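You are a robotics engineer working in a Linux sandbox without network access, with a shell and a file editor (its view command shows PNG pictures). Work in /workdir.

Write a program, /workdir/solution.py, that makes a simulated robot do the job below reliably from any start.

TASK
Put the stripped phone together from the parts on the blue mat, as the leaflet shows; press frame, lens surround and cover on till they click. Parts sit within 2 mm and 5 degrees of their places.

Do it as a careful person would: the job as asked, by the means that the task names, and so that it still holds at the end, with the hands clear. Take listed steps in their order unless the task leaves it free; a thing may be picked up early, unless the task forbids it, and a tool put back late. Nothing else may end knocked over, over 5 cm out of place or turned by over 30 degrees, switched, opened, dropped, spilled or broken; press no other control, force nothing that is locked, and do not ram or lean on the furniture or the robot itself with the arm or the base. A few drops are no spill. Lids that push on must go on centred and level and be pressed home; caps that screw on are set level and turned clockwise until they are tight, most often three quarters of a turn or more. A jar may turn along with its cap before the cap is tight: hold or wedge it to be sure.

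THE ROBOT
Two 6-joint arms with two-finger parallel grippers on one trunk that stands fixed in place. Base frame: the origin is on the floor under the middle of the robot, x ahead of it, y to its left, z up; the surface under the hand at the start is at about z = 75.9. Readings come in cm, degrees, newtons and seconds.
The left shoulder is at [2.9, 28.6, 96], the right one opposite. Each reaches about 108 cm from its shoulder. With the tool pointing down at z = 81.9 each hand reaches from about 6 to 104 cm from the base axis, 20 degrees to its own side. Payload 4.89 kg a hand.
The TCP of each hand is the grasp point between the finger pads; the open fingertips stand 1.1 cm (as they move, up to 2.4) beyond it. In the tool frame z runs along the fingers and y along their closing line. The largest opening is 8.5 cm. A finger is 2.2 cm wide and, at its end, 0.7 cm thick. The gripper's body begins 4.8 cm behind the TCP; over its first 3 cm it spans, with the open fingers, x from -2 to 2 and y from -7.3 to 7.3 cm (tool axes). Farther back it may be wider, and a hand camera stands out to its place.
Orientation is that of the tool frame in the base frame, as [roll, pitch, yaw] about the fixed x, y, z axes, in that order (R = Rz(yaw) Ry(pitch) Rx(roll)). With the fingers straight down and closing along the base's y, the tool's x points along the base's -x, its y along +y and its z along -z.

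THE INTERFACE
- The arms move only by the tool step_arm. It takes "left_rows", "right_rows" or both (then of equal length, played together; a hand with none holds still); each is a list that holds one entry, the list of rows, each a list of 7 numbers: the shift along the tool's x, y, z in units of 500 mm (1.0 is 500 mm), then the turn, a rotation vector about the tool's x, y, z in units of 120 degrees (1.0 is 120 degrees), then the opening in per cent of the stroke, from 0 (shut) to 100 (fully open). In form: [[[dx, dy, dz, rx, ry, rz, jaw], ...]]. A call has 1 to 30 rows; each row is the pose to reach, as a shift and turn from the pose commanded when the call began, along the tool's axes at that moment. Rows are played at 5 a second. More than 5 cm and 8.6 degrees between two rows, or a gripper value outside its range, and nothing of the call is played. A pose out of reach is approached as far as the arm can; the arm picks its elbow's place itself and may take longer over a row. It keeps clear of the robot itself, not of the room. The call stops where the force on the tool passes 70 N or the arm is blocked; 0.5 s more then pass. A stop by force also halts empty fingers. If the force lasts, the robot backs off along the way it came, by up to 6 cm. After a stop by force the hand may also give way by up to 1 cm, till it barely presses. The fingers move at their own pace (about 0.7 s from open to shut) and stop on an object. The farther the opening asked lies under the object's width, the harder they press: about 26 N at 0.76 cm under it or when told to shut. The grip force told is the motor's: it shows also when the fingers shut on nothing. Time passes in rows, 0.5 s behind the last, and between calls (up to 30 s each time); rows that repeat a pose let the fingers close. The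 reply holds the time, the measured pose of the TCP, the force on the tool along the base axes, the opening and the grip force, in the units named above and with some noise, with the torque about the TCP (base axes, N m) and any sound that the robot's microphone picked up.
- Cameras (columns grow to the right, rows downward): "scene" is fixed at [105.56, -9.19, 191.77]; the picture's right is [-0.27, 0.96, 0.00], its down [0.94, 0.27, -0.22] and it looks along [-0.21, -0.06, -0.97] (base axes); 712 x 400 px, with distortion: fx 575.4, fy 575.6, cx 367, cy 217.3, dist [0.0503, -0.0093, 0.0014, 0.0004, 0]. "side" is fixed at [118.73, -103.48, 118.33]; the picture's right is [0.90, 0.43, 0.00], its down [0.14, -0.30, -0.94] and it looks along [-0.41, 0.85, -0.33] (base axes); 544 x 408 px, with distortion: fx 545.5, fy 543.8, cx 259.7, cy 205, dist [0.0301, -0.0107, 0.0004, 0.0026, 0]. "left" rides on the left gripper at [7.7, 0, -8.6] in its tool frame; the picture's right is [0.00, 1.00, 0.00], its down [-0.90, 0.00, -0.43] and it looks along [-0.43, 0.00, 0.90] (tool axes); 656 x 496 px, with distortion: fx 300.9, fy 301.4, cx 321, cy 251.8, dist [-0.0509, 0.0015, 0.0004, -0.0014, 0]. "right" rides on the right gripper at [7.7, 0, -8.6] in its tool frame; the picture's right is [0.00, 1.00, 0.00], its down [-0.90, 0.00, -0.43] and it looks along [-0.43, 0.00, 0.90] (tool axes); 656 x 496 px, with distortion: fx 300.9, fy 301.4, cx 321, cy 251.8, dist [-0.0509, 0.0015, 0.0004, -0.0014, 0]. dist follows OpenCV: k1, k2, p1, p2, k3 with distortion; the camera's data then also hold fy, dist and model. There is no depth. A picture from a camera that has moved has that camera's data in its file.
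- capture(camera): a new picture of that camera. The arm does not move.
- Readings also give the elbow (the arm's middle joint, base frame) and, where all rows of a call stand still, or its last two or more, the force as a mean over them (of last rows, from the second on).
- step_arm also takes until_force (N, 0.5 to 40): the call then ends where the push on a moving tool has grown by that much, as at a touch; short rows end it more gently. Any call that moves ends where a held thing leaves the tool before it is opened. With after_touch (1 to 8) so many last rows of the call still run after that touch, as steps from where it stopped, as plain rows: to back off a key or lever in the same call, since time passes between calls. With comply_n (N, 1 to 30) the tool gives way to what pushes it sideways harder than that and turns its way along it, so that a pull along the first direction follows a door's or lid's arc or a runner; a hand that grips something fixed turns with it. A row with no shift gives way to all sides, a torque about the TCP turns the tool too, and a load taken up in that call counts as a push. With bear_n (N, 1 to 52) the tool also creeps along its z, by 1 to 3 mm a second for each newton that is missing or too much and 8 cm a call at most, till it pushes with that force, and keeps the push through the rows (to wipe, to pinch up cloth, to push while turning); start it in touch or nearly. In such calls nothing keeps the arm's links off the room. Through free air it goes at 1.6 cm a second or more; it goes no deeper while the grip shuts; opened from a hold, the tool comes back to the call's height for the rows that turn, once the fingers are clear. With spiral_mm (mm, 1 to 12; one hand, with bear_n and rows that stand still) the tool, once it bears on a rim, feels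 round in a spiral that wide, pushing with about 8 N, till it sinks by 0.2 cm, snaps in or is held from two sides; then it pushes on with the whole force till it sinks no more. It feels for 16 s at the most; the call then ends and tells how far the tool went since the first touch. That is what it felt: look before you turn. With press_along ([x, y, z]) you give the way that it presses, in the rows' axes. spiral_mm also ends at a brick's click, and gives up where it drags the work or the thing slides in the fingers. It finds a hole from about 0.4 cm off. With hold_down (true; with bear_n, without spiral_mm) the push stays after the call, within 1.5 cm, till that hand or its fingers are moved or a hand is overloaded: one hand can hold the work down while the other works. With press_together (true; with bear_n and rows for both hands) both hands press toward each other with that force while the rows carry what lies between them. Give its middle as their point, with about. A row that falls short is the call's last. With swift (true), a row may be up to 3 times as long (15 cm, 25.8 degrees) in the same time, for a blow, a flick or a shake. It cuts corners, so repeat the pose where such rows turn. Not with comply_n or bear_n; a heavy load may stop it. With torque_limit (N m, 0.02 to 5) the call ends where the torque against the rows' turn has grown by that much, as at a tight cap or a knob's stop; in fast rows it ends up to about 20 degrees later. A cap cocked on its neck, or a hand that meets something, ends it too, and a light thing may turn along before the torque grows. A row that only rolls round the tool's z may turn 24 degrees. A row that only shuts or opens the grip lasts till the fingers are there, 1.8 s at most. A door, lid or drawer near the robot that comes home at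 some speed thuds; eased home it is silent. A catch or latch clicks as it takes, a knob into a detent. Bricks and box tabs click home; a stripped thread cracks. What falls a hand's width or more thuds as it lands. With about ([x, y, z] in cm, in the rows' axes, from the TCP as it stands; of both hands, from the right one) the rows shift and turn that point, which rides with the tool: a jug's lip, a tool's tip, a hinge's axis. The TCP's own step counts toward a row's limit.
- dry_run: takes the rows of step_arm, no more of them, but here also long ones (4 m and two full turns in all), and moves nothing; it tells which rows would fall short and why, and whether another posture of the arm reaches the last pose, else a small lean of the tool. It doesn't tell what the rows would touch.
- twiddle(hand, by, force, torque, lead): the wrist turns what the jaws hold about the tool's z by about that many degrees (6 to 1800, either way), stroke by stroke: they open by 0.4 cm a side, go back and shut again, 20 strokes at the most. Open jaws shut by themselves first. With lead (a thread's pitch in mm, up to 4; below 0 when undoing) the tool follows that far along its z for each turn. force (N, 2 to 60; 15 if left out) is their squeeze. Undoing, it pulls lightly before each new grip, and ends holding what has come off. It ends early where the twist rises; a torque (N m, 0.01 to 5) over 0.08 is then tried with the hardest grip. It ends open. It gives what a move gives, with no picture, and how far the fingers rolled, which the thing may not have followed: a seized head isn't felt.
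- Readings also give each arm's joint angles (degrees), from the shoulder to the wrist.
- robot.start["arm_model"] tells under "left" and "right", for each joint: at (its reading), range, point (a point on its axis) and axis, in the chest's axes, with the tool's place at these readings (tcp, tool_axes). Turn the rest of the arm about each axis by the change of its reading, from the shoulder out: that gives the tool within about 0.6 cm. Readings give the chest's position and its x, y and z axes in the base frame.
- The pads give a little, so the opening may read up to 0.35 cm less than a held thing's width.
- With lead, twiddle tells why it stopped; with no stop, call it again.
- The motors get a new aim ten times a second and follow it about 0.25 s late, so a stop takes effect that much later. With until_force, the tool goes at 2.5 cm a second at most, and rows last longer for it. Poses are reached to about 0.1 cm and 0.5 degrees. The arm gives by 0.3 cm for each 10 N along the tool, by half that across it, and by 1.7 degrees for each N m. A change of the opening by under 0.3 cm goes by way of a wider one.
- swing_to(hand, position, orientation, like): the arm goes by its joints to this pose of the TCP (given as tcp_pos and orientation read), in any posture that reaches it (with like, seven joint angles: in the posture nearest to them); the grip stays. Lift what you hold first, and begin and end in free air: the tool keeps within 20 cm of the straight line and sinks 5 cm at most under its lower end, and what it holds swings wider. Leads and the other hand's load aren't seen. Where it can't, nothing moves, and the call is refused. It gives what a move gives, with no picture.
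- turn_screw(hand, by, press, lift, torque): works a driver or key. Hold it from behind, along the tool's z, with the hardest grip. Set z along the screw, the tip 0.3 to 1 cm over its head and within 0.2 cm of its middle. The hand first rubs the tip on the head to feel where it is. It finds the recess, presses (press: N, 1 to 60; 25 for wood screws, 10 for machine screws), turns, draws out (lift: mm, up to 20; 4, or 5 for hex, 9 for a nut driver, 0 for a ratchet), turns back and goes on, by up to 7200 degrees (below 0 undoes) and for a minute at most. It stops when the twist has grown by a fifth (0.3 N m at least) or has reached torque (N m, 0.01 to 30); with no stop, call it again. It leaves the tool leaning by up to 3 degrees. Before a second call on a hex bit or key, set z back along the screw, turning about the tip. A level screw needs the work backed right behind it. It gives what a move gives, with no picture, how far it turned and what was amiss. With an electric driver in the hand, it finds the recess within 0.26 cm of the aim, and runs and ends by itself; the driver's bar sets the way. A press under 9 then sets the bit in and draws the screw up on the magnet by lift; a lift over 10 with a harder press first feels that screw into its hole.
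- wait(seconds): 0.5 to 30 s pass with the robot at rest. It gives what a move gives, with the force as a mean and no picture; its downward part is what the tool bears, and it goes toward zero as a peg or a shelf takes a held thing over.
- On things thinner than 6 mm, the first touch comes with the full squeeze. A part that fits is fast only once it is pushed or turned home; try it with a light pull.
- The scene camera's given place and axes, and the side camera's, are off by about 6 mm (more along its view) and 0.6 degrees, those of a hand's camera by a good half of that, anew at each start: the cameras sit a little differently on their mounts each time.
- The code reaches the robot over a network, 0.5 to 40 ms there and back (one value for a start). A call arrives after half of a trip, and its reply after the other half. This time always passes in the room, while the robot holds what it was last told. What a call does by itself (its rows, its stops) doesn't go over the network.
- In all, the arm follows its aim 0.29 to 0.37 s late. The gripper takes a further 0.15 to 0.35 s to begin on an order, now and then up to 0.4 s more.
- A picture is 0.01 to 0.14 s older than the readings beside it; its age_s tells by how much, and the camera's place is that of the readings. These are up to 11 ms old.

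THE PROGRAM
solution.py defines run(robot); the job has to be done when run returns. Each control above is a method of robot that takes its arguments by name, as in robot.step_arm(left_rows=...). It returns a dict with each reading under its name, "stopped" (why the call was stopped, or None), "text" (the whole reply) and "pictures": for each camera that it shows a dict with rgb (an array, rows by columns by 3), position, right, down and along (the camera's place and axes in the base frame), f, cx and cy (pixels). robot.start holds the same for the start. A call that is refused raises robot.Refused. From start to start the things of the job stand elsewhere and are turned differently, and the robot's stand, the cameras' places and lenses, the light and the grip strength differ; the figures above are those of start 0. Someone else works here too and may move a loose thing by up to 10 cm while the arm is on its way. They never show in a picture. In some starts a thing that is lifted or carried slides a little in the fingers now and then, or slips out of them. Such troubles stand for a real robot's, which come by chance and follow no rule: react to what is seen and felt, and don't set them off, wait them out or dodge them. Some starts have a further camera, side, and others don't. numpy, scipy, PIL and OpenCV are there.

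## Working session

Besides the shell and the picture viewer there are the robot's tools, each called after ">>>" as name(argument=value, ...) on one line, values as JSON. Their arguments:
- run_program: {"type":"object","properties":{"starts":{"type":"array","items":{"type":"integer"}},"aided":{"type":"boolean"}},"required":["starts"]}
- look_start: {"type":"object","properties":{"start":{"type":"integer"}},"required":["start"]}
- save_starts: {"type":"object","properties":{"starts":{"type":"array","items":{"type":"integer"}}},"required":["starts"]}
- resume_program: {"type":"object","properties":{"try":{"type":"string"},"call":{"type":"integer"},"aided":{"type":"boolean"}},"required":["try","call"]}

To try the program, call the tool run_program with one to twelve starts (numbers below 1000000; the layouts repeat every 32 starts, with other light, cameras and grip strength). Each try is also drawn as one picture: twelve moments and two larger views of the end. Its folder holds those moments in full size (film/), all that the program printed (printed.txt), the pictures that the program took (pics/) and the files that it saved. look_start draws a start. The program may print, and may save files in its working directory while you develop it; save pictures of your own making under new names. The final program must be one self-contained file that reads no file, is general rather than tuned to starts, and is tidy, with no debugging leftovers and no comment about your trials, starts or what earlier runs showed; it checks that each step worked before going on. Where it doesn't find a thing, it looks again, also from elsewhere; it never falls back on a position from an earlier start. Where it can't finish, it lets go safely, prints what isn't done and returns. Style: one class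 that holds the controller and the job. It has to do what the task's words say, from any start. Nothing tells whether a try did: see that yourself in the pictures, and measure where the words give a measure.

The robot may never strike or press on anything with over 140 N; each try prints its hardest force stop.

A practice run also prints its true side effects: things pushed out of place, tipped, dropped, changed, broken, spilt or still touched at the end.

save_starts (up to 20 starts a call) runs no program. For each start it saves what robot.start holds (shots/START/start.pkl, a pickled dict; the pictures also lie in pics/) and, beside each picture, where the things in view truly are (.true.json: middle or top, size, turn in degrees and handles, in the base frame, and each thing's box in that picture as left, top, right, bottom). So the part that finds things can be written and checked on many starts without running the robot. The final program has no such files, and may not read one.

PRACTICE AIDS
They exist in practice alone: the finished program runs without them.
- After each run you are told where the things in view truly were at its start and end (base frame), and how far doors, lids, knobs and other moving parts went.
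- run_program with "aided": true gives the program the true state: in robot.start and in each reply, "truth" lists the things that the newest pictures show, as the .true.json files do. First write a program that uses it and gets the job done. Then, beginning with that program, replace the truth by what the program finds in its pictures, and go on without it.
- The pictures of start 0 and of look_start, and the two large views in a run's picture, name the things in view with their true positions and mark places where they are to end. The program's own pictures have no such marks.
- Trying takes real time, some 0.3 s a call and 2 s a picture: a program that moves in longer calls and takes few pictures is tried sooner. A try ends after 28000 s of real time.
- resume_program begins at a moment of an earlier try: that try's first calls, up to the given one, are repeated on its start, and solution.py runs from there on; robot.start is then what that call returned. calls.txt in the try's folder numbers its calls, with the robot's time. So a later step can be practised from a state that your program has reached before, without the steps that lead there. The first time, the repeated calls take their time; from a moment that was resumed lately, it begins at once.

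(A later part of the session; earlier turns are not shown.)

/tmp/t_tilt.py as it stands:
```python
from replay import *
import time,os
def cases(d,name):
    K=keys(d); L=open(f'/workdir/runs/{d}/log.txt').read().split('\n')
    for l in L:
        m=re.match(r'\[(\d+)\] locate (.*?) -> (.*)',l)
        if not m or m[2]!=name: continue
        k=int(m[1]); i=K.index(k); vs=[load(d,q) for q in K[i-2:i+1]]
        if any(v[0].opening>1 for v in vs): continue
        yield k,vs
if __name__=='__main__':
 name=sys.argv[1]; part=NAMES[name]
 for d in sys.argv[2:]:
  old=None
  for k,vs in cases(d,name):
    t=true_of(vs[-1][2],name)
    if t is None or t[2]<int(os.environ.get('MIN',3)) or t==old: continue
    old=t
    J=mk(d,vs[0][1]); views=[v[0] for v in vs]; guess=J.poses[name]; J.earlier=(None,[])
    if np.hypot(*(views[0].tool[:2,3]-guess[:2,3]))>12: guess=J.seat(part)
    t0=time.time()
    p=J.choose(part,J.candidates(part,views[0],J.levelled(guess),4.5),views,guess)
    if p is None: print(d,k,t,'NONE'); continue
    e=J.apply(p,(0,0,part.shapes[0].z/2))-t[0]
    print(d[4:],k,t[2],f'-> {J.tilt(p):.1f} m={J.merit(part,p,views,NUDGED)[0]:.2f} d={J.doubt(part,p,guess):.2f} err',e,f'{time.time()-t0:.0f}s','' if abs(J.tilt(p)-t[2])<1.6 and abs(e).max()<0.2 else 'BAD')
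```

```bash
cd /workdir/runs; f() { grep -v "search\|refine\|accept\|TRUTH" $1/log.txt | awk -v a="$2" -v n="$3" 'index($0,a){f=1} f&&n-->0' | sed -E 's/ +/ /g; s/np.float64//g; s/array//; s/([0-9]\.[0-9]{2})[0-9]+/\1/g' | cut -c1-150; }; echo B; f 025_start14 MAKE_ROOM 14; echo E; grep -v "search\|refine\|accept\|TRUTH" 025_start38/log.txt | tail -14 | sed -E 's/ +/ /g; s/([0-9]\.[0-9]{2})[0-9]+/\1/g' | cut -c1-150;  echo F; grep -v "search\|refine\|accept" 025_start25/log.txt | tail -17 | sed -E 's/ +/ /g; s/([0-9]\.[0-9]{2})[0-9]+/\1/g' | cut -c1-150; cd /tmp; python3 t_tilt.py battery 025_start38 | grep BAD
```

```text
B
[81] MAKE_ROOM inner frame -> True [-0.03 10.38]
[88] fit inner frame v88 n=3 share=0.36 [ 0.12 10.69 -2.20 1.77 -7.36 -0.46 ] moved [ 0.13 -0.00 0.28 -0.06 1.70 0.16]
[88] fit inner frame v88 n=3 share=0.53 [-0.04 10.65 -1.48 0.07 -2.97 -0.65] moved [ 0.02 -0.02 0.31 -1.8 1.08 -0.03]
[88] fit inner frame v88 n=3 share=0.59 [-0.07 10.69 -0.95 6.75 1.62 -0.60] moved [-0.00 0.03 -0.30 4.86 -2.28 0.03]
[88] fit inner frame v88 n=3 share=0.37 [-0. 10.67 -0.35 5.92 6.93 -0.77] moved [ 0.03 0.03 -0.41 4.02 -1.98 -0.07]
[88] fit inner frame v88 n=3 share=0.46 [-0.10 10.72 -1.53 5.26 -0.41 -0.50] moved [-0.04 0.04 0.27 -5.61 -0.32 0.02]
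[88] fit inner frame v88 n=3 share=0.68 [-0.06 10.66 -1.23 1.79 -0.00 -0.49] moved [-0.00 0.00 0.25 -4.08 0.06 0.00]
[88] fit inner frame v88 n=3 share=0.86 [-0.05 10.68 -1.12 4.48 0.08 -0.50] moved [ 0.00 0.02 -0.16 6.59 0.16 -0.00]
[88] fit inner frame v88 n=3 share=0.48 [-0.05 10.79 -0.84 -5.34 0.15 -0.48] moved [ 0.00 0.12 -0.20 1.77 0.18 0.03]
[88] fit inner frame v88 n=3 share=0.43 [-0.26 10.71 -2.38 2.91 10.3 -0.42] moved [-0.12 0.00 0.10 0.98 1.37 -0.01]
[88] fit inner frame v88 n=3 share=0.56 [-0.12 10.69 -1.68 1.99 4.31 -0.22] moved [-0.04 0.01 0.10 0.08 0.38 0.21]
[88] fit inner frame v88 n=3 share=0.86 [-0.05 10.68 -1.11 4.60 0.06 -0.49] moved [-0.00 0.02 -0.46 2.71 4.14 -0.09]
[88] fit inner frame v88 n=3 share=0.44 [-0.20 10.67 -0.42 5.43 -9.10 -0.36] moved [-0.10 0.03 -0.47 3.59 -0.01 -0.00]
[88] fit inner frame v88 n=3 share=0.50 [-0.07 10.57 -1.66 -5.30 -0.23 -0.54] moved [-0.01 -0.08 0.14 1.80 -0.19 -0.05]
E
[294] grip 5.22 -> 5.92 g=22.3 F=[-0.02, -0.28, 0.04] tips=-0.85
[296] fit battery v296 n=1 share=1.15 [ -2.65 -12.54 0.15 -0.01 -0.29 1.38] moved [-0.01 0.01 0.00 0.00 0.16 -0.09]
[296] fit battery v296 n=1 share=0.81 [ -2.73 -12.57 0.22 4.63 -0.02 1.43] moved [-0.09 -0.01 0.06 4.64 0.37 -0.05]
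[296] hold [-0.03 0.01 -1.85 0.00 0.16 -0.09]
[296] PICK battery -> True
[296] FETCHED after 2
[298] fit battery v298 n=1 share=0.87 [-1.01 -0.02 1.03 -0.23 -0.28 0.44] moved [-0.08 0.00 0.00 -0. 0.07 0.06]
[298] fit battery v298 n=1 share=1.00 [-1.36 -0.11 1.53 -5.54 -4.89 -1.09] moved [-0.43 -0.07 0.5 -5.33 -4.51 -1.46 ]
[298] hold [-0.46 -0.05 -1.35 -5.33 -4.34 -1.54]
[298] PUT_IN -> False
[298] FREE_SPOT -> [ -2.6 -12.58 -0.82 0. 0. -0. ]
[299] feel(2.5) True x0 tips=-0.57 at [ -2.1 -12.61] [-1.36, 0.86, 4.95] catches 0
[300] grip 6.45 -> 6.54 g=0.1 F=[0.02, 0.2, 0.21] tips=-0.39
[301] SET_DOWN -> None
F
[328] grip 5.22 -> 5.87 g=23.6 F=[0.18, -0.19, 0.06] tips=-0.81
[330] TRUTH phone battery ([80.1, -8.6, 78.5], -90.0, 0, [78.3, 78.8])
[330] fit battery v330 n=1 share=1.16 [ -2.67 -12.59 0.22 -0.29 -0.05 0.19] moved [ 0.00 -0. 0.01 -0.00 0.12 0.02]
[330] fit battery v330 n=1 share=1.17 [ -2.68 -12.58 0.26 -1.09 -0.05 0.05] moved [-0.01 0.00 0.05 -0.80 0.13 -0.10]
[330] hold [-0.05 -0. -1.90 -0.00 0.12 0.02]
[330] PICK battery -> True
[330] FETCHED after 2
[332] TRUTH phone battery ([81.9, 3.9, 79.4], -90.0, 0, [79.2, 79.7])
[332] fit battery v332 n=1 share=0.79 [-1.02 -0.11 1.11 -0.01 -0.22 -0.30] moved [-0.14 -0.00 0.01 -0.00 0.10 0.00]
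[332] fit battery v332 n=1 share=0.91 [-1.42 -0.25 1.53 1.22 0.64 -0.21 ] moved [-0.53 -0.14 0.43 1.23 0.96 0.08]
[332] hold [-0.59 -0.14 -1.47 1.23 1.09 0.11]
[335] settle x3 err [ 0.00 -0.05 0.21] [-0.23 -0.10 0.08] F=5.4
[339] settle x4 err [0.02 0.01 0.03] [-0.13 -0.00 0.08] F=3.8
[340] grip 6.47 -> 6.54 g=0.1 F=[0.04, -0.4, 0.07] tips=0.51
[341] PUT_IN -> True
[345] feel(2.5) True x2 tips=0.59 at [-0.90 -0.11] [-1.01, 0.32, 2.75] catches 0
[346] PRESS battery -> (np.float64(0.16), np.False_)
start38 156 22 -> 2.7 m=0.45 d=0.26 err [-0.01  0.69  0.08] 5s BAD
```

```bash
cd /workdir; ls dev runs; wc -l dev/job.py; sed -n 1,330p dev/job.py
```

```text
dev:
__pycache__
ba.py
base.py
cam.py
cfg.json
corr5.npy
dbg.py
exp1.py
exp2.py
exp3.py
exp4.py
exp5.py
exp6.py
exp7.py
exp_drag.py
exp_drop.py
exp_drops.py
job.py
job_v1.py
job_v2.py
job_v3.py
job_v4.py
kin.py
matches.pkl
measure.py
mk.py
mont.py
plan.json
show.py

runs:
018_start0
018_start1
018_start10
018_start12
018_start13
018_start19
018_start25
018_start5
019_start0
019_start10
019_start13
019_start14
019_start19
019_start2
019_start25
019_start3
019_start7
019_start9
020_start37
021_start14
021_start19
021_start2
021_start25
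021_start3
021_start36
021_start38
021_start40
021_start48
021_start54
021_start60
021_start62
022_start38
023_start38
024_start38
025_start10
025_start11
025_start14
025_start15
025_start2
025_start22
025_start25
025_start3
025_start38
025_start4
025_start6
025_start8
1157 dev/job.py
"""Rebuilds the stripped phone on the blue mat with the left arm and its camera.

Lengths are in cm, angles in degrees, poses are 4 x 4 matrices in the base frame. In the frame of a
part, x points to the top end of the phone, y to its left, and the origin is the middle of its underside.
"""
from collections import namedtuple
from functools import lru_cache

import cv2
import numpy as np
from scipy import fft
from scipy.optimize import least_squares
from scipy.spatial.transform import Rotation

# A rounded rectangle at height z on a part: a flat "mark", the rim of a "hole" or the outline of a "body".
Shape = namedtuple("Shape", "kind x y half_x half_y radius z colour", defaults=(None,))
# base: the part that carries it; seat: its place there; rim: how high above the seat its pocket begins;
# tips: how high above its underside the fingertips grip; turns: how many ways round it looks the same;
# presses: the spots (x, y, z) where it is pushed home; clicks: whether it snaps in;
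# shine: by what factor it may look brighter or darker, as it catches the light.
Part = namedtuple("Part", "name shapes base seat rim tips turns presses clicks shine",
                  defaults=(None, None, 0.3, 0.0, 1, (), False, 1.2))
View = namedtuple("View", "rgb gain lens camera tool opening")

BLUE, SHADE, BLACK, DARK = (52, 122, 192), (30, 80, 140), (35, 36, 42), (62, 65, 74)
GREY, SILVER, GOLD, CREAM = (140, 148, 158), (195, 203, 210), (205, 180, 105), (190, 198, 165)

CHASSIS = Part("chassis", (
    Shape("mark", 0, 0, 7.96, 3.56, 0.8, 0.3, GREY),
    Shape("mark", -0.85, 0, 4.1, 2.8, 0.2, 0, DARK),
    Shape("mark", -0.85, -1.5, 3.52, 0.565, 0.15, 0, CREAM),
    Shape("mark", -0.85, 1.5, 3.52, 0.565, 0.15, 0, CREAM),
    Shape("mark", 5.7, -0.8, 1.3, 1.7, 0.2, 0, (200, 130, 70)),
    Shape("mark", 4.86, 2.0, 0.4, 0.4, 0.4, 0, BLACK),
    Shape("mark", 6.61, 2.0, 0.5, 0.5, 0.5, 0, BLACK),
    Shape("mark", -6.05, -2.69, 0.4, 0.4, 0.4, 0, DARK),
    Shape("mark", -6.5, 2.3, 0.8, 0.8, 0.2, 0, (85, 88, 98))))
BOARD = Part("logic board", (
    Shape("body", 0, 0, 2.0, 3.335, 0.6, 0.2, (35, 85, 130)),
    Shape("mark", 0, 2.0, 1.9, 1.01, 0.3, 0.22, BLACK),
    Shape("hole", -0.87, 2.0, 0.64, 0.64, 0.03, 0.22, SHADE),
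    Shape("hole", 0.88, 2.0, 0.745, 0.745, 0.03, 0.22, SHADE),
    Shape("mark", 0.54, -2.05, 0.95, 0.845, 0.03, 0.29, SILVER),
    Shape("mark", 0.09, -0.15, 1.3, 0.845, 0.03, 0.29, SILVER),
    Shape("mark", -1.57, -1.9, 0.2, 0.69, 0.03, 0.29, CREAM)),
    CHASSIS, (5.745, 0, 0), presses=((0, -0.15, 0.325),))
SMALL_CAMERA = Part("small camera", (
    Shape("body", 0, 0, 0.595, 0.595, 0.1, 0.32, BLACK),),
    BOARD, (-0.87, 2.0, 0), turns=4, presses=((-0.1, 0, 0.435),))
LARGE_CAMERA = Part("large camera", (
    Shape("body", 0, 0, 0.705, 0.705, 0.12, 0.34, (115, 125, 130)),
    Shape("mark", 0, 0, 0.555, 0.555, 0.555, 0.365, BLACK)),
    BOARD, (0.88, 2.0, 0), turns=4, presses=((0.15, 0, 0.42),), shine=2.0)
SOCKET = Part("socket board", (
    Shape("body", 0, 0, 1.145, 1.41, 0.15, 0.2, (45, 110, 70)),
    Shape("mark", -0.79, 0.4, 0.34, 0.41, 0.03, 0.355, SILVER),
    Shape("mark", 0.8, -0.1, 0.195, 0.9, 0.03, 0.33, SILVER),
    Shape("mark", -0.71, -0.8, 0.19, 0.19, 0.03, 0.32, GOLD)),
    CHASSIS, (-6.6, -0.375, 0), presses=((0, 0, 0.425),))
MOTOR = Part("vibration motor", (
    Shape("body", 0, 0, 0.62, 0.62, 0.2, 0.37, GOLD),),
    CHASSIS, (-6.05, -2.69, 0), turns=4, presses=((0, 0, 0.385),), shine=1.6)
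SPEAKER = Part("loudspeaker", (
    Shape("body", 0, 0, 1.145, 1.02, 0.1, 0.37, DARK),
    Shape("mark", 0.3, 0, 0.605, 0.75, 0.03, 0.39, SILVER)),
    CHASSIS, (-6.6, 2.32, 0), tips=0.03, presses=((0, 0, 0.415),))
BATTERY = Part("battery", (
    Shape("body", 0, 0, 4.28, 2.935, 0.2, 0.39, (48, 50, 58)),
    Shape("mark", 3.98, 0, 0.3, 2.92, 0.03, 0.395, (215, 185, 55))),
    CHASSIS, (-0.85, 0, 0), tips=-0.04, presses=((0, 0, 0.43),))
FRAME = Part("inner frame", (
    Shape("body", 0, 0, 8.2, 3.8, 1.0, 0.62, (55, 75, 115)),
    Shape("mark", 0, 0, 8.03, 3.63, 0.85, 0.625, (115, 155, 210)),
    Shape("hole", -1.0, 0, 4.595, 3.63, 0.03, 0.625, SHADE),
    Shape("hole", 5.745, 2.0, 1.735, 1.085, 0.05, 0.625, SHADE),
    Shape("mark", 5.2, -1.0, 0.8, 1.3, 0.2, 0.635, DARK),
    Shape("mark", -7.0, -1.98, 0.355, 0.61, 0.05, 0.635, (185, 205, 230))),
    CHASSIS, (0, 0, -0.07), rim=0.4, tips=0.05, presses=((5.2, -0.5, 0.66), (-6.7, 0, 0.66)), clicks=True)
SURROUND = Part("lens surround", (
    Shape("body", 0, 0, 1.95, 1.3, 0.6, 0.38, (105, 115, 135)),
    Shape("mark", 0, 0, 1.75, 1.1, 0.45, 0.4, (25, 26, 30)),
    Shape("mark", 0.84, 0, 0.735, 0.735, 0.735, 0.435, (95, 125, 170)),
    Shape("mark", 0.84, 0, 0.5, 0.5, 0.5, 0.435, DARK),
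    Shape("mark", -0.105, -0.645, 0.17, 0.17, 0.17, 0.4, SILVER)),
    FRAME, (5.745, 2.0, 0.52), rim=0.1, tips=0.06, presses=((0, 0, 0.47),), clicks=True)
COVER = Part("cover", (
    Shape("body", 0, 0, 8.12, 3.72, 1.0, 0.11, (40, 135, 125)),
    Shape("hole", 5.75, 2.0, 1.99, 1.335, 0.6, 0.11, SHADE)),
    FRAME, (0, 0, 0.62), rim=0.3, tips=-0.16, presses=((0, 0, 0.17), (-6, 0, 0.17), (5.5, -1.5, 0.17)), clicks=True)
LEAFLET = (BOARD, SMALL_CAMERA, LARGE_CAMERA, SOCKET, MOTOR, SPEAKER, BATTERY, FRAME, SURROUND, COVER)

# Heights against the floor of the chassis: the mat, and the pads on it that hold the parts.
MAT_LEVEL, PAD_LEVEL = -1.62, -0.82
MAT = Shape("body", 0, 0, 12.5, 30.0, 0, MAT_LEVEL)
# How far from the middle of the mat the hand may turn round with room to spare.
VIEW_HALF = 24.8
# As blocks: the fixture with its stops and the floor of the chassis; the ribs; the bars that carry the frame.
FIXTURE = Shape("body", 0, 0, 9.3, 4.7, 0, -0.24)
SOLID = (FIXTURE, Shape("body", 0, 0, 9.3, 1.8, 0, -0.01), Shape("body", 0, 0, 8.2, 3.8, 0, 0),
         *(Shape("body", x, y, 0.65, 0.42, 0, 0.16) for x in (-6.1, 6.1) for y in (-4.2, 4.2)))
RIBS = tuple(Shape("body", x, y, half_x, half_y, 0, 0.3) for x, y, half_x, half_y in (
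    (5.7, 0, 2.25, 3.56), (-6.55, 0, 1.4, 3.56), (0, 3.28, 7.9, 0.3), (0, -3.28, 7.9, 0.3)))
BARS = tuple(Shape("body", x, 0, 0.4, 4.4, 0, 0) for x in (-5.6, 5.6))
WORK_CENTRE, WORK_REACH = (72.0, 15.0, 78.1), (25, 30)

STROKE = 8.5
FINGER_HALF, FINGER_THICK, FINGER_GAP = 1.1, 0.75, 0.4
# A finger is thicker from some way above its tip.
KNUCKLE_HEIGHT, KNUCKLE_THICK = 0.8, 1.7
# The arm's stiffness in N per cm, and the force in N of a light touch.
STIFFNESS, TOUCH = 22.0, 2.5
# How far from its due height a part may be felt and still be in.
FLUSH = 0.095
SIDES = (0, 90, 180, 270)
DOWN = np.diag([-1.0, 1.0, -1.0, 1.0])
# How far a fit may take a pose: x, y, z, and the turns about them.
SLIDING = (1.0, 1.0, 1e-3, 1e-3, 1e-3, 10.0)
NUDGED = (0.02, 0.02, 1e-3, 1e-3, 1e-3, 1.0)
LEVEL = (1.0, 1.0, 1.0, 1e-3, 1e-3, 10.0)
FREE = (1.0, 1.0, 1.0, 10.0, 10.0, 10.0)


class PhoneRebuild:
    """The arm's controller, the vision and the job."""

    def __init__(self, robot):
        self.robot = robot
        self.reading = robot.start
        self.bias = np.zeros(3)
        self.bias_samples = []
        self.aim = self.tool()
        self.opening = STROKE
        self.mount = self.shift(7.68, 0, -8.58) @ self.turn(y=-25.47) @ self.turn(z=90)
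        self.mount_fix = np.eye(4)
        self.mat = None
        self.poses = {}
        self.pads = []
        self.overview = []
        self.earlier = None
        self.done = []
        self.held = self.hold = None
        self.failed_grasps, self.shoved = [], []
        self.catches = 0
        self.disturbed = False

    # ---- geometry

    @staticmethod
    def shift(x=0.0, y=0.0, z=0.0):
        pose = np.eye(4)
        pose[:3, 3] = x, y, z
        return pose

    @staticmethod
    def turn(x=0.0, y=0.0, z=0.0):
        pose = np.eye(4)
        pose[:3, :3] = Rotation.from_rotvec([x, y, z], degrees=True).as_matrix()
        return pose

    @classmethod
    def motion(cls, step):
        return cls.shift(*step[:3]) @ cls.turn(*step[3:])

    @staticmethod
    def offset(pose, goal):
        """Shift and rotation vector from pose to goal, along the axes of pose."""
        change = np.linalg.inv(pose) @ goal
        return np.r_[change[:3, 3], Rotation.from_matrix(change[:3, :3]).as_rotvec(degrees=True)]

    @staticmethod
    def apply(pose, points):
        return np.asarray(points, float) @ pose[:3, :3].T + pose[:3, 3]

    @staticmethod
    def yaw(pose):
        return np.degrees(np.arctan2(pose[1, 0] - pose[0, 1], pose[0, 0] + pose[1, 1]))

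    @staticmethod
    def tilt(pose):
        return np.degrees(np.arccos(min(1.0, abs(pose[2, 2]))))

    @classmethod
    def levelled(cls, pose, z=None):
        return cls.shift(pose[0, 3], pose[1, 3], pose[2, 3] if z is None else z) @ cls.turn(z=cls.yaw(pose))

    @staticmethod
    def fingertip(opening):
        """How far the fingertips stand beyond the TCP."""
        return float(np.sqrt(5.5 ** 2 - (opening / 2 - 0.66) ** 2) - 3.075)

    # ---- the arm

    def tool(self):
        pose = self.shift(*(np.array(self.reading["left_tcp_pos"]) + self.bias))
        pose[:3, :3] = Rotation.from_euler("xyz", self.reading["left_orientation"], degrees=True).as_matrix()
        return pose

    def width(self):
        return self.reading["left_grip_width"]

    def force(self):
        return self.reading.get("left_mean force", self.reading["left_force"])

    def push(self):
        """The upward force on the tool."""
        return self.force()[2]

    def posture(self, pose):
        """For a pose of the tool: the arm's spare reach, its heading, its last joint, and the height of its wrist."""
        model = self.robot.start["arm_model"]["left"]
        points, axes = np.array(model["point"]), np.array(model["axis"])
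        aside = abs((points[5] - points[0]) @ axes[1])
        links = sum(np.linalg.norm(np.cross(points[b] - points[a], axes[1])) for a, b in ((1, 3), (3, 4)))
        wrist_link = abs((points[6] - points[5]) @ axes[5])
        hand = abs((np.array(model["tcp"]) - points[5]) @ axes[6])
        shoulder = points[0] + self.robot.start["chest position"]
        wrist = self.apply(pose, (0, 0, -hand)) - shoulder
        heading = np.arctan2(wrist[1], wrist[0]) + np.arcsin(min(1.0, aside / np.hypot(*wrist[:2])))
        ahead = np.array([np.cos(heading), np.sin(heading), 0.0])
        link = np.cross((ahead[1], -ahead[0], 0.0), pose[:3, 2])
        wrist -= wrist_link * link / np.linalg.norm(link)
        roll = np.arctan2(-link @ pose[:3, 1], -link @ pose[:3, 0])
        return links - np.hypot(wrist @ ahead, wrist[2]), np.degrees(heading), np.degrees(roll), (shoulder + wrist)[2]

    def allowed(self, pose):
        """Whether the arm reaches a pose, with wrist and camera clear of what stands on and beside the mat."""
        slack, _, roll, wrist = self.posture(pose)
        camera = self.apply(np.linalg.inv(self.mat) @ pose, self.mount[:3, 3])
        return (slack > 0.8 and abs(roll) < 171 and wrist > self.mat[2, 3] + 7.2
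                and abs(camera[1]) < MAT.half_y + 1 and camera[2] > 4)

    def twist(self, pose):
        """The turn of the tool about its axis, counted within the range of the last joint, and its lean."""
        near = sum(self.posture(pose)[1:3])
        twist = (self.yaw(pose @ DOWN) - near + 180) % 360 - 180 + near
        return twist, Rotation.from_matrix((pose @ DOWN @ self.turn(z=-twist))[:3, :3]).as_rotvec(degrees=True)

    def line(self, start, goal, step):
        (twist0, lean0), (twist1, lean1) = self.twist(start), self.twist(goal)
        travel = goal[:3, 3] - start[:3, 3]
        angle = abs(twist1 - twist0) + np.linalg.norm(lean1 - lean0)
        count = max(1, int(np.ceil(max(np.linalg.norm(travel) / step, angle / 7.5))))
        return [self.shift(*(start[:3, 3] + share * travel)) @ self.turn(*(lean0 + share * (lean1 - lean0)))
                @ self.turn(z=twist0 + share * (twist1 - twist0)) @ DOWN
                for share in np.arange(1, count + 1) / count]

    def go(self, *goals, opening=None, step=3.0, rest=1):
        """Moves through the goals in straight lines. Tells whether the arm got through unhindered."""
        if opening is not None:
            self.opening = float(np.clip(opening, 0, STROKE))
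        path = [self.aim]
        for goal in goals:
            path += self.line(path[-1], goal, step)
        path = path[1:] + [path[-1]] * rest
        for first in range(0, len(path), 30):
            chunk = path[first:first + 30]
            rows = [[*(self.offset(self.aim, pose) / (50, 50, 50, 120, 120, 120)).tolist(),
                     100 * self.opening / STROKE] for pose in chunk]
            self.reading = self.robot.step_arm(left_rows=[rows])
            self.aim = chunk[-1]
            if not self.attend():
                self.aim = self.tool()
                return False
        return True

    def listen(self, reply):
        heard = " ".join(line for line in reply["text"].splitlines() if "heard" in line)
        self.catches += heard.count("snap") + heard.count("click") - heard.count("pop")

    def attend(self):
        """Notes the sounds of a move and the loss of a held part. Tells whether all went as planned."""
        self.listen(self.reading)
        if self.held and self.reading["left_finger_force"] < 2:
            self.poses[self.held.name] = self.resting(self.held, self.tool() @ self.hold)
            self.held = None
            return False
        short = "out of reach" in self.reading["text"] and np.abs(self.offset(self.aim, self.tool())[:3]).max() > 0.25
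        return not self.reading["stopped"] and not short

    def grip(self, opening):
        return self.go(opening=opening, rest=3)

    @staticmethod
    def fingers(width, gap=0.0):
        """The lower corners of the fingers, about the middle between their tips, with z up along them."""
        return np.array([(x, sign * (width / 2 + y), z) for x in (-FINGER_HALF, 0, FINGER_HALF) for sign in (-1, 1)
                         for y, z in ((0.1, 0), (gap + FINGER_THICK, 0), (gap + KNUCKLE_THICK, KNUCKLE_HEIGHT))])

    def travel(self, goal, opening=None):
        """Goes to the goal over all that stands on the mat. A part is carried slowly, and low lest it fall far."""
        step, room, floor = (2.0, 0.45, PAD_LEVEL + 0.3) if self.held else (3.0, 1.2, 0.5)
        points = (0, 0, self.fingertip(self.width() if self.held else 1.3)) - self.fingers(self.width())
        if self.held:
            points = np.vstack([points, self.apply(self.hold, self.footprint(self.held))])
        route, heights = [self.aim] + self.line(self.aim, goal, 0.9 * step), []
        for pose in route:
            lowest = self.apply(pose, points)
            ground = np.maximum(self.ground(lowest, self.held, 2.5), self.mat[2, 3] + floor)
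            heights.append(pose[2, 3] + max(0.0, (ground + room - lowest[:, 2]).max()))
        heights = np.minimum(np.maximum.accumulate(heights), np.maximum.accumulate(heights[::-1])[::-1])
        route = [self.shift(z=height - pose[2, 3]) @ pose for height, pose in zip(heights, route)]
        if opening is not None and heights[0] > self.aim[2, 3] + 0.1 and not self.go(route[0], rest=0):
            return False
        return self.go(*route, goal, opening=opening, step=step, rest=2)

    def settle(self, goal, across, along, tries=16):
        """The joints stick and slip, so the goal is approached anew till the reading is near enough."""
        trim = np.zeros(3)
        for attempt in range(tries):
            target = self.shift(*trim) @ goal
            if not self.go(*([self.shift(z=0.3) @ target] if attempt else []), target, step=0.4, rest=2):
                return False
            error = goal[:3, 3] - self.tool()[:3, 3]
            if self.push() > TOUCH / 2:
                error[2] = 0
            ease = 1 + max(0, attempt - 7) / 4
            if np.abs(error[:2]).max() < across * ease and abs(error[2]) < along * ease:
                break
            trim += 0.35 * error
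        return True

    def feel(self, lowest, force):
        """Sinks in small steps till it meets about that force, at most to the lowest height. Tells if it met it."""
        while self.push() < 0.65 * force and self.aim[2, 3] > lowest + 0.01:
            step = min(0.06 + (force - self.push()) / STIFFNESS, self.aim[2, 3] - lowest)
            if not self.go(self.shift(z=-step) @ self.aim, step=0.4, rest=3):
                break
        return self.push() >= 0.65 * force

    def tip_height(self):
```

```bash
cd /workdir; sed -n 330,720p dev/job.py
```

```text
    def tip_height(self):
        return self.tool()[2, 3] - self.fingertip(self.width())

    def ease_off(self):
        force = self.push()
        if force > TOUCH / 2:
            self.go(self.shift(z=force / STIFFNESS + 0.15) @ self.aim, step=0.05 + force / 100, rest=0)

    # ---- pictures

    def view_of(self, picture, on_hand):
        camera = self.shift(*picture["position"])
        left, _, right = np.linalg.svd(np.column_stack([picture[axis] for axis in ("right", "down", "along")]))
        camera[:3, :3] = left @ right
        lens = (picture["f"], picture.get("fy", picture["f"]), picture["cx"], picture["cy"],
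                *picture.get("dist", np.zeros(5)))
        tool = camera @ np.linalg.inv(self.mount) if on_hand else None
        rgb = np.asarray(picture["rgb"], np.float32)
        return View(rgb, self.exposure(rgb), lens, camera, tool, self.width())

    def look(self):
        reply = self.robot.capture(camera="left")
        self.listen(reply)
        view = self.view_of(reply["pictures"]["left"], True)
        self.bias_samples.append(view.tool[:3, 3] - self.reading["left_tcp_pos"])
        bias = np.median(self.bias_samples[-7:], axis=0)
        self.aim = self.shift(*(bias - self.bias)) @ self.aim
        self.bias = bias
        return view

    def leanings(self, point, twist, most):
        """Poses at a point, from upright to leaning back towards the arm, which then reaches farther."""
        heading = np.radians(self.posture(self.shift(*point) @ DOWN)[1])
        return [self.shift(*point) @ self.turn(lean * np.sin(heading), -lean * np.cos(heading)) @ self.turn(z=twist)
                for lean in range(0, most, 3)]

    def viewpoint(self, target, twist, distance):
        """A pose that shows a point ahead of the fingers, leaning only as far as the arm's reach demands."""
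        poses = [pose @ self.shift(2, 0, max(distance, 5.5 + 3.2 * np.tan(np.radians(self.tilt(pose))))) @ DOWN
                 for pose in self.leanings(target, twist, 60)]
        return next(filter(self.allowed, poses), None)

    def eye(self, view):
        return view.camera if view.tool is None else view.camera @ self.mount_fix

    def project(self, view, points):
        eye = self.eye(view)
        local = (points - eye[:3, 3]) @ eye[:3, :3]
        depth = np.maximum(local[..., 2], 1e-3)
        x, y = np.clip(local[..., 0] / depth, -2, 2), np.clip(local[..., 1] / depth, -2, 2)
        fx, fy, cx, cy, k1, k2, p1, p2, k3 = view.lens
        r2 = x * x + y * y
        gain = 1 + r2 * (k1 + r2 * (k2 + r2 * k3))
        return np.stack([fx * (x * gain + 2 * p1 * x * y + p2 * (r2 + 2 * x * x)) + cx,
                         fy * (y * gain + p1 * (r2 + 2 * y * y) + 2 * p2 * x * y) + cy], axis=-1)

    def visible(self, view, points):
        """Which points lie in the picture and not behind the gripper."""
        pixels = self.project(view, points)
        seen = ((pixels > 4) & (pixels < np.array(view.rgb.shape[1::-1]) - 5)).all(axis=-1)
        if view.tool is None:
            return seen
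        to_tool = np.linalg.inv(view.tool)
        eye = self.apply(to_tool, self.eye(view)[:3, 3])
        ray = self.apply(to_tool, points) - eye
        for plane in (FINGER_HALF, 0.0, -FINGER_HALF):
            share = (plane - eye[0]) / np.minimum(ray[..., 0], -1e-6)
            aside = np.abs(eye[1] + share * ray[..., 1]) - view.opening / 2
            height = self.fingertip(view.opening) - eye[2] - share * ray[..., 2]
            outside = FINGER_THICK + 0.1 + np.interp(height, (0.7, 0.9, 2.5, 3.5), (0, 0.8, 1.2, 6))
            finger = (height > -0.08) & (aside > -0.06) & (aside < outside)
            seen &= ~((share < 1.02) & (finger | (height > 4.4)))
        return seen

    # ---- finding parts

    @staticmethod
    @lru_cache
    def outline(part):
        """Points along the edges of a part: place, outward normal, and index of the shape."""
        spacing = np.clip(part.shapes[0].half_x / 14, 0.06, 0.2)
        rows = []
        for index, shape in enumerate(part.shapes):
            half = np.array([shape.half_x, shape.half_y])
            if shape.radius >= half.max():
                normals = [(np.cos(angle), np.sin(angle)) for angle in np.arange(20) * np.pi / 10]
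                spots = [half * normal for normal in normals]
            else:
                spots, normals = [], []
                for normal in np.array([(1, 0), (0, 1), (-1, 0), (0, -1)]):
                    side = np.abs(normal[::-1])
                    length = half @ side - max(shape.radius, 0.08)
                    for along in np.linspace(-length, length, max(2, int(2 * length / spacing))):
                        spots.append(half * normal + along * side)
                        normals.append(normal)
            rows += [(shape.x + x, shape.y + y, shape.z, *normal, 0, index) for (x, y), normal in zip(spots, normals)]
        rows = np.array(rows)
        return rows[:, :3], rows[:, 3:6], rows[:, 6].astype(int)

    def contour(self, part, pose, view):
        """The edge points of a part that this view may show: a body's near sides have a lower edge too."""
        points, normals, index = self.outline(part)
        sight = self.apply(np.linalg.inv(pose), self.eye(view)[:3, 3]) - points
        facing = (sight * normals).sum(axis=1) / np.abs(sight[:, 2])
        kind = np.array([shape.kind for shape in part.shapes])[index]
        near, seated = (kind == "body") & (facing > 0.15), self.in_place(part, pose)
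        keep = ~((kind == "hole") & (facing < -0.15)) & ~(near & seated)
        for other in LEAFLET:
            if other.name in self.done and self.covers(other, part):
                place, body = self.seat_in(other, part), other.shapes[0]
                keep &= (np.abs(points[:, :2] - place[:2]) > (body.half_x + 0.1, body.half_y + 0.1)).any(axis=1)
        lower = np.r_[np.zeros(keep.sum(), bool), np.ones((keep & near).sum(), bool)]
        points = np.vstack([points[keep], points[keep & near] * (1, 1, 0)])
        normals = np.vstack([normals[keep], normals[keep & near]])
        seen = self.visible(view, self.apply(pose, points))
        return points[seen], normals[seen], (seen & ~lower).sum()

    @staticmethod
    def covers(other, part):
        return part in (other.base, other.base.base)

    @staticmethod
    def seat_in(other, part):
        return np.add(other.seat, 0 if other.base is part else other.base.seat)

    def edges(self, view, pose, points, normals, reach):
        """Searches the picture across each edge point. Gives pixel, direction and whether an edge is there."""
        pixels = self.project(view, self.apply(pose, points))
        along = self.project(view, self.apply(pose, points + 0.01 * np.cross((0, 0, 1), normals))) - pixels
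        along /= np.linalg.norm(along, axis=1, keepdims=True) + 1e-9
        across = along[:, ::-1] * (1, -1)
        steps = np.arange(-reach - 1, reach + 1.01, 0.25)
        grid = (pixels[:, None, None] + steps[:, None, None] * across[:, None, None]
                + np.array([-1.0, 0, 1])[:, None] * along[:, None, None]).astype(np.float32)
        samples = cv2.remap(view.rgb, grid.reshape(len(pixels), -1, 2), None, cv2.INTER_CUBIC)
        profile = samples.reshape(len(pixels), len(steps), 3, 3).mean(axis=2)
        slope = np.linalg.norm(profile[:, 6:] - profile[:, :-6], axis=2)
        before, here, after, steps = slope[:, :-2], slope[:, 1:-1], slope[:, 2:], steps[4:-4]
        worth = np.sqrt(here) * np.exp(-0.5 * (steps / reach) ** 2) * ((here >= before) & (here > after))
        pick = np.arange(len(pixels)), worth.argmax(axis=1)
        bend = np.minimum(before[pick] - 2 * here[pick] + after[pick], -1e-6)
        distance = steps[pick[1]] + 0.125 * (before[pick] - after[pick]) / bend
        found = (worth[pick] > 0) & (here[pick] > 7)
        return pixels + np.where(found, distance, 0)[:, None] * across, across, found

    def misfit(self, sightings, pose):
        return np.concatenate([((self.project(view, self.apply(pose, points)) - pixels) * across).sum(axis=1)
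                               for view, points, pixels, across in sightings])

    def fit(self, part, start, views, spread, reaches=(4, 2.5, 1.5, 1.5)):
        """Fits a part's pose to the edges in the views. Gives it and the share of its edges that are met."""
        pose, state, share = start, np.zeros(6), 0.0
        stiffness = np.array(spread) ** -2.0
        for reach in reaches:
            sightings, total = [], 0
            for view in views:
                points, normals, count = self.contour(part, pose, view)
                if len(points):
                    pixels, across, found = self.edges(view, pose, points, normals, reach)
                    sightings.append((view, points[found], pixels[found], across[found]))
                    total += count
            if sum(len(sighting[1]) for sighting in sightings) < 10:
                return pose, 0.0
            for tolerance in reach * np.array([1, 0.5, 0.3, 0.25]):
                error = self.misfit(sightings, pose)
                slopes = np.array([(self.misfit(sightings, start @ self.motion(state + 1e-3 * unit)) - error) / 1e-3
                                   for unit in np.eye(6)])
                weighted = slopes / (1 + (error / tolerance) ** 2) ** 2
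                state -= np.linalg.solve(weighted @ slopes.T + np.diag(stiffness), weighted @ error + stiffness * state)
                pose = start @ self.motion(state)
            share = (np.abs(self.misfit(sightings, pose)) < 0.7).sum() / max(total, 10)
        return pose, share

    def fit_widely(self, part, rough, views, spread):
        """The best of the fits from several starts round a rough pose: a parallel edge can hold one back."""
        return max((self.fit(part, rough @ self.shift(x, y), views, spread, (6, 4, 2.5, 1.5, 1.5))
                    for x in (0, -0.2, 0.2) for y in (0, -0.2, 0.2)), key=lambda fit: fit[1])

    @classmethod
    def paint(cls, part, spots, blur):
        """The colours of a part at spots of its top, and how much of each spot belongs to it."""
        colours, mask = 0, cls.outside(part.shapes[0], spots) < -blur
        for shape in part.shapes:
            cover = np.clip(0.5 - cls.outside(shape, spots) / blur, 0, 1)
            colours += cover * (np.multiply.outer(shape.colour, np.ones_like(cover)) - colours)
            if shape.kind == "hole":
                mask = mask * (1 - cover)
        return colours, mask

    @classmethod
    @lru_cache(400)
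    def drawing(cls, part, yaw, scale, size):
        """A part from above, in layers: the doubled directions of its edges, its colours and its mask."""
        spin = cls.turn(z=yaw)
        spots = (np.moveaxis(np.mgrid[-size:size + 1, -size:size + 1], 0, -1) * scale) @ spin[:2, :2]
        colours, mask = cls.paint(part, spots, scale)
        mask = mask / mask.sum()
        points, normals, _ = cls.outline(part)
        cells = np.rint(cls.apply(spin, points)[:, :2] / scale).astype(int) + size
        doubled = 2 * (np.arctan2(normals[:, 1], normals[:, 0]) + np.radians(yaw))
        edges = np.zeros(mask.shape, complex)
        np.add.at(edges, tuple(cells.T), np.exp(1j * doubled) / len(points))
        return np.float32([edges.real, edges.imag, *(colours * mask), mask, (colours ** 2).sum(axis=0) * mask])

    @staticmethod
    def outside(shape, spots):
        """How far spots lie outside a shape, seen from above."""
        x = np.abs(spots[..., 0] - shape.x) - shape.half_x + shape.radius
        y = np.abs(spots[..., 1] - shape.y) - shape.half_y + shape.radius
        return np.hypot(np.maximum(x, 0), np.maximum(y, 0)) + np.minimum(np.maximum(x, y), 0) - shape.radius

    def search(self, part, view, plane, reach, swing=180):
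        """Looks for a part that lies on a plane, near its origin. Gives the best (score, pose) pairs."""
        body = part.shapes[0]
        radius = np.hypot(body.half_x, body.half_y)
        pixel = np.linalg.norm((self.eye(view) - plane)[:3, 3]) / view.lens[0]
        scale = round(max(np.clip(radius / 20, 0.07, 0.28), pixel), 2)
        size = int(radius / scale) + 2
        half = np.ceil(np.broadcast_to(reach, 2) / scale).astype(int) + size
        cells = np.moveaxis(np.mgrid[-half[0]:half[0] + 1, -half[1]:half[1] + 1], 0, -1) * scale
        surface = self.apply(plane, np.dstack([cells, np.full(cells.shape[:2], body.z)]))
        image = cv2.remap(cv2.GaussianBlur(view.rgb, (0, 0), 0.4 * scale / pixel),
                          self.project(view, surface).astype(np.float32), None, cv2.INTER_LINEAR) * view.gain
        seen = np.float32(self.visible(view, surface))
        dx, dy = (cv2.Sobel(image, cv2.CV_32F, *order) / 8 for order in ((0, 1), (1, 0)))
        xx, yy, xy = ((a * b).sum(axis=2) for a, b in ((dx, dx), (dy, dy), (dx, dy)))
        layers = np.array([(xx - yy) / (xx + yy + 150), 2 * xy / (xx + yy + 150), *np.moveaxis(image, 2, 0),
                           (image ** 2).sum(axis=2), np.ones_like(seen)]) * seen
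        padded = [fft.next_fast_len(length, True) for length in seen.shape]
        spectra = fft.rfft2(layers, padded)
        cells = cells[size:-size, size:-size]
        best, best_yaw = np.full(cells.shape[:2], -1.0), np.zeros(cells.shape[:2])
        pitch = int(np.clip(np.degrees(2 * scale / radius), 4, 10))
        count = int(min(swing, 180 / part.turns) / pitch + 0.5)
        for yaw in range(-count * pitch, count * pitch + 1, pitch):
            kernels = fft.rfft2(self.drawing(part, yaw, scale, size), padded).conj()
            terms = spectra * kernels
            sums = fft.irfft2([terms[:2].sum(axis=0), spectra[6] * kernels[5], terms[2:5].sum(axis=0), *terms[5:]],
                              padded)
            lines, shown, *products = sums[:, :best.shape[0], :best.shape[1]]
            score = lines / np.maximum(shown, 0.7) * self.kinship(part, *(products / np.maximum(shown, 0.05)))
            score[shown < 0.4] = -1
            best_yaw[score > best] = yaw
            best = np.maximum(best, score)
        found = []
        for _ in range(6):
            cell = np.unravel_index(best.argmax(), best.shape)
            if best[cell] > 0.12:
                found.append((float(best[cell]), plane @ self.shift(*cells[cell]) @ self.turn(z=best_yaw[cell])))
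            best[np.linalg.norm(cells - cells[cell], axis=2) < body.half_y] = -1
        return found

    @staticmethod
    def kinship(part, shared, seen, known):
        """From the mean products of the colours seen and those known of a part to a figure between 0 and 1."""
        gain = np.clip(shared / np.maximum(known, 1), 1 / part.shine, part.shine)
        return 1 / (1 + np.maximum(seen - 2 * gain * shared + gain ** 2 * known, 0) / 110 ** 2)

    def likeness(self, part, pose, views):
        """How well the colours seen at a pose match those of a part."""
        spots = self.footprint(part, 13) * 0.9 + (0, 0, part.shapes[0].z)
        colours, mask = self.paint(part, spots, 0.05)
        points, figures = self.apply(pose, spots), []
        for view in views:
            shown = self.visible(view, points) & (mask > 0.5)
            if shown.sum() > 10:
                pixels = self.project(view, points[shown])[None].astype(np.float32)
                seen, known = cv2.remap(view.rgb, pixels, None, cv2.INTER_LINEAR)[0] * view.gain, colours.T[shown]
                products = np.mean([seen * known, seen ** 2, known ** 2], axis=1).sum(axis=1)
                figures.append(self.kinship(part, *products))
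        return float(np.mean(figures)) if figures else 0.0

    @staticmethod
    def exposure(rgb):
        """The gain that gives the mat its usual brightness."""
        red, green, blue = rgb[::4, ::4].reshape(-1, 3).T
        mat = (blue > 1.25 * green) & (green > 1.5 * red) & (blue > 70)
        if mat.sum() < 100:
            return 1.0
        return float(np.clip((BLUE[1] + BLUE[2]) / np.percentile((green + blue)[mat], 60), 0.6, 1.8))

    # ---- what stands on the mat

    def loose(self):
        return [part for part in LEAFLET if part.name not in self.done]

    def seat(self, part):
        return self.poses[part.base.name] @ self.shift(*part.seat)

    def in_place(self, part, pose):
        if part.base is None or part.base.name not in self.poses:
            return False
        error = self.offset(self.seat(part), pose)
        return np.hypot(*error[:2]) < 0.18 and abs(error[2]) < 0.15 and np.linalg.norm(error[3:]) < 4.5

    def upright(self, part, pose):
        """Of the ways round in which a part looks the same, the one nearest to the phone's."""
        pitch = 360 / part.turns
        return pose @ self.turn(z=pitch * np.round(self.yaw(np.linalg.inv(pose) @ self.mat) / pitch))

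    @staticmethod
    def footprint(part, count=5):
        body, shares = part.shapes[0], np.linspace(-1, 1, count)
        return np.array([(x * body.half_x, y * body.half_y, 0) for x in shares for y in shares])

    @staticmethod
    def thickness(part):
        return max(shape.z for shape in part.shapes)

    def ground(self, points, but, margin=0.0):
        """The height of the highest thing within a margin of each point, leaving one part out."""
        blocks = [(shape, self.mat) for shape in SOLID + RIBS] + self.pads
        blocks += [(part.shapes[0]._replace(z=self.thickness(part)), self.poses[part.name])
                   for part in LEAFLET if part is not but and part.name in self.poses]
        return self.highest(blocks, points, margin)

    def highest(self, blocks, points, margin=0.0):
        heights = np.full(np.shape(points)[:-1], self.mat[2, 3] + MAT_LEVEL)
        for shape, pose in blocks:
            local = self.apply(np.linalg.inv(pose), points)
            local[..., 2] = shape.z
            top = np.where(self.outside(shape, local) < margin, self.apply(pose, local)[..., 2], -np.inf)
            heights = np.maximum(heights, top)
        return heights

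    def resting(self, part, pose):
        """Roughly where a part comes to lie if it is let go at a pose."""
        return self.levelled(pose, float(self.ground(self.apply(pose, self.footprint(part) * 0.7), part).mean()))

    def on_phone(self, pose, margin=0.0):
        return self.outside(FIXTURE, self.offset(self.mat, pose)) < margin

    def near_seat(self, part, pose):
        error = self.offset(self.seat(part), pose)
        return np.hypot(*error[:2]) < 0.5 + part.shapes[0].half_y / 4 and abs(error[5]) < 10

    # ---- setting up

    def find_chassis(self):
        home = self.aim
        for x, y in ((0, 0), (0, 15), (-10, -10), (10, 0)):
            self.go(self.shift(x, y) @ home, step=4)
            scene = self.view_of(self.robot.capture(camera="scene")["pictures"]["scene"], False)
            for view in (self.look(), scene):
                found = self.search(CHASSIS, view, self.shift(*WORK_CENTRE), WORK_REACH)
                if found and found[0][0] > 0.33 and self.calibrate(found[0][1]):
                    return True
        return False

    def calibrate(self, pose):
        """Learns how the camera sits on the hand, from views round the chassis and a touch of its floor."""
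        self.mat, sightings = pose, []
        self.travel(pose @ self.shift(0, 0, 14) @ DOWN)
        for x, y, z, yaw in ((0, 0, 14, 0), (1, 2, 7, 40), (1, 3, 4.5, 90), (5, 0, 4.5, 0), (0, -3, 4.5, -90),
                             (-1, 0, 4, 0)):
            self.go(pose @ self.shift(x, y, z) @ self.turn(z=yaw) @ DOWN)
            view = self.look()
            found = self.search(CHASSIS, view, pose, 5, 12)
            seen, share = self.fit_widely(CHASSIS, found[0][1] if found else pose, [view], FREE)
            if share < 0.7:
                return False
            sightings.append((view, seen))
            pose = self.levelled(seen)
        pose = self.reconcile(sightings, pose)
        floor = pose @ self.shift(CHASSIS.shapes[1].x, 0, self.fingertip(0)) @ DOWN
        self.go(self.shift(z=1.2) @ floor, opening=0, rest=4)
        if not self.feel(floor[2, 3] - 1.5, 4):
            return False
        rise = self.tip_height() - pose[2, 3]
        self.mount_fix = self.shift(*(rise * view.camera[2, :3])) @ self.mount_fix
        self.poses[CHASSIS.name] = self.mat = self.shift(z=rise) @ pose
        return True

    def reconcile(self, sightings, rough):
        """Corrects the camera's mount so that all views show the chassis at one level pose, and gives that pose."""
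        outlines = [self.contour(CHASSIS, seen, view)[0] for view, seen in sightings]
        pixels = [self.project(view, self.apply(seen, points)) for (view, seen), points in zip(sightings, outlines)]

        def unpack(state):
            self.mount_fix = self.motion(state[:6])
            return rough @ self.shift(*state[6:9]) @ self.turn(z=state[9])

        def errors(state):
            pose = unpack(state)
            misses = [self.project(view, self.apply(pose, points)) - shown
                      for (view, _), points, shown in zip(sightings, outlines, pixels)]
            return np.r_[np.vstack(misses).ravel(), 10 * state[:3]]

        return unpack(least_squares(errors, np.zeros(10)).x)

    def survey(self):
```

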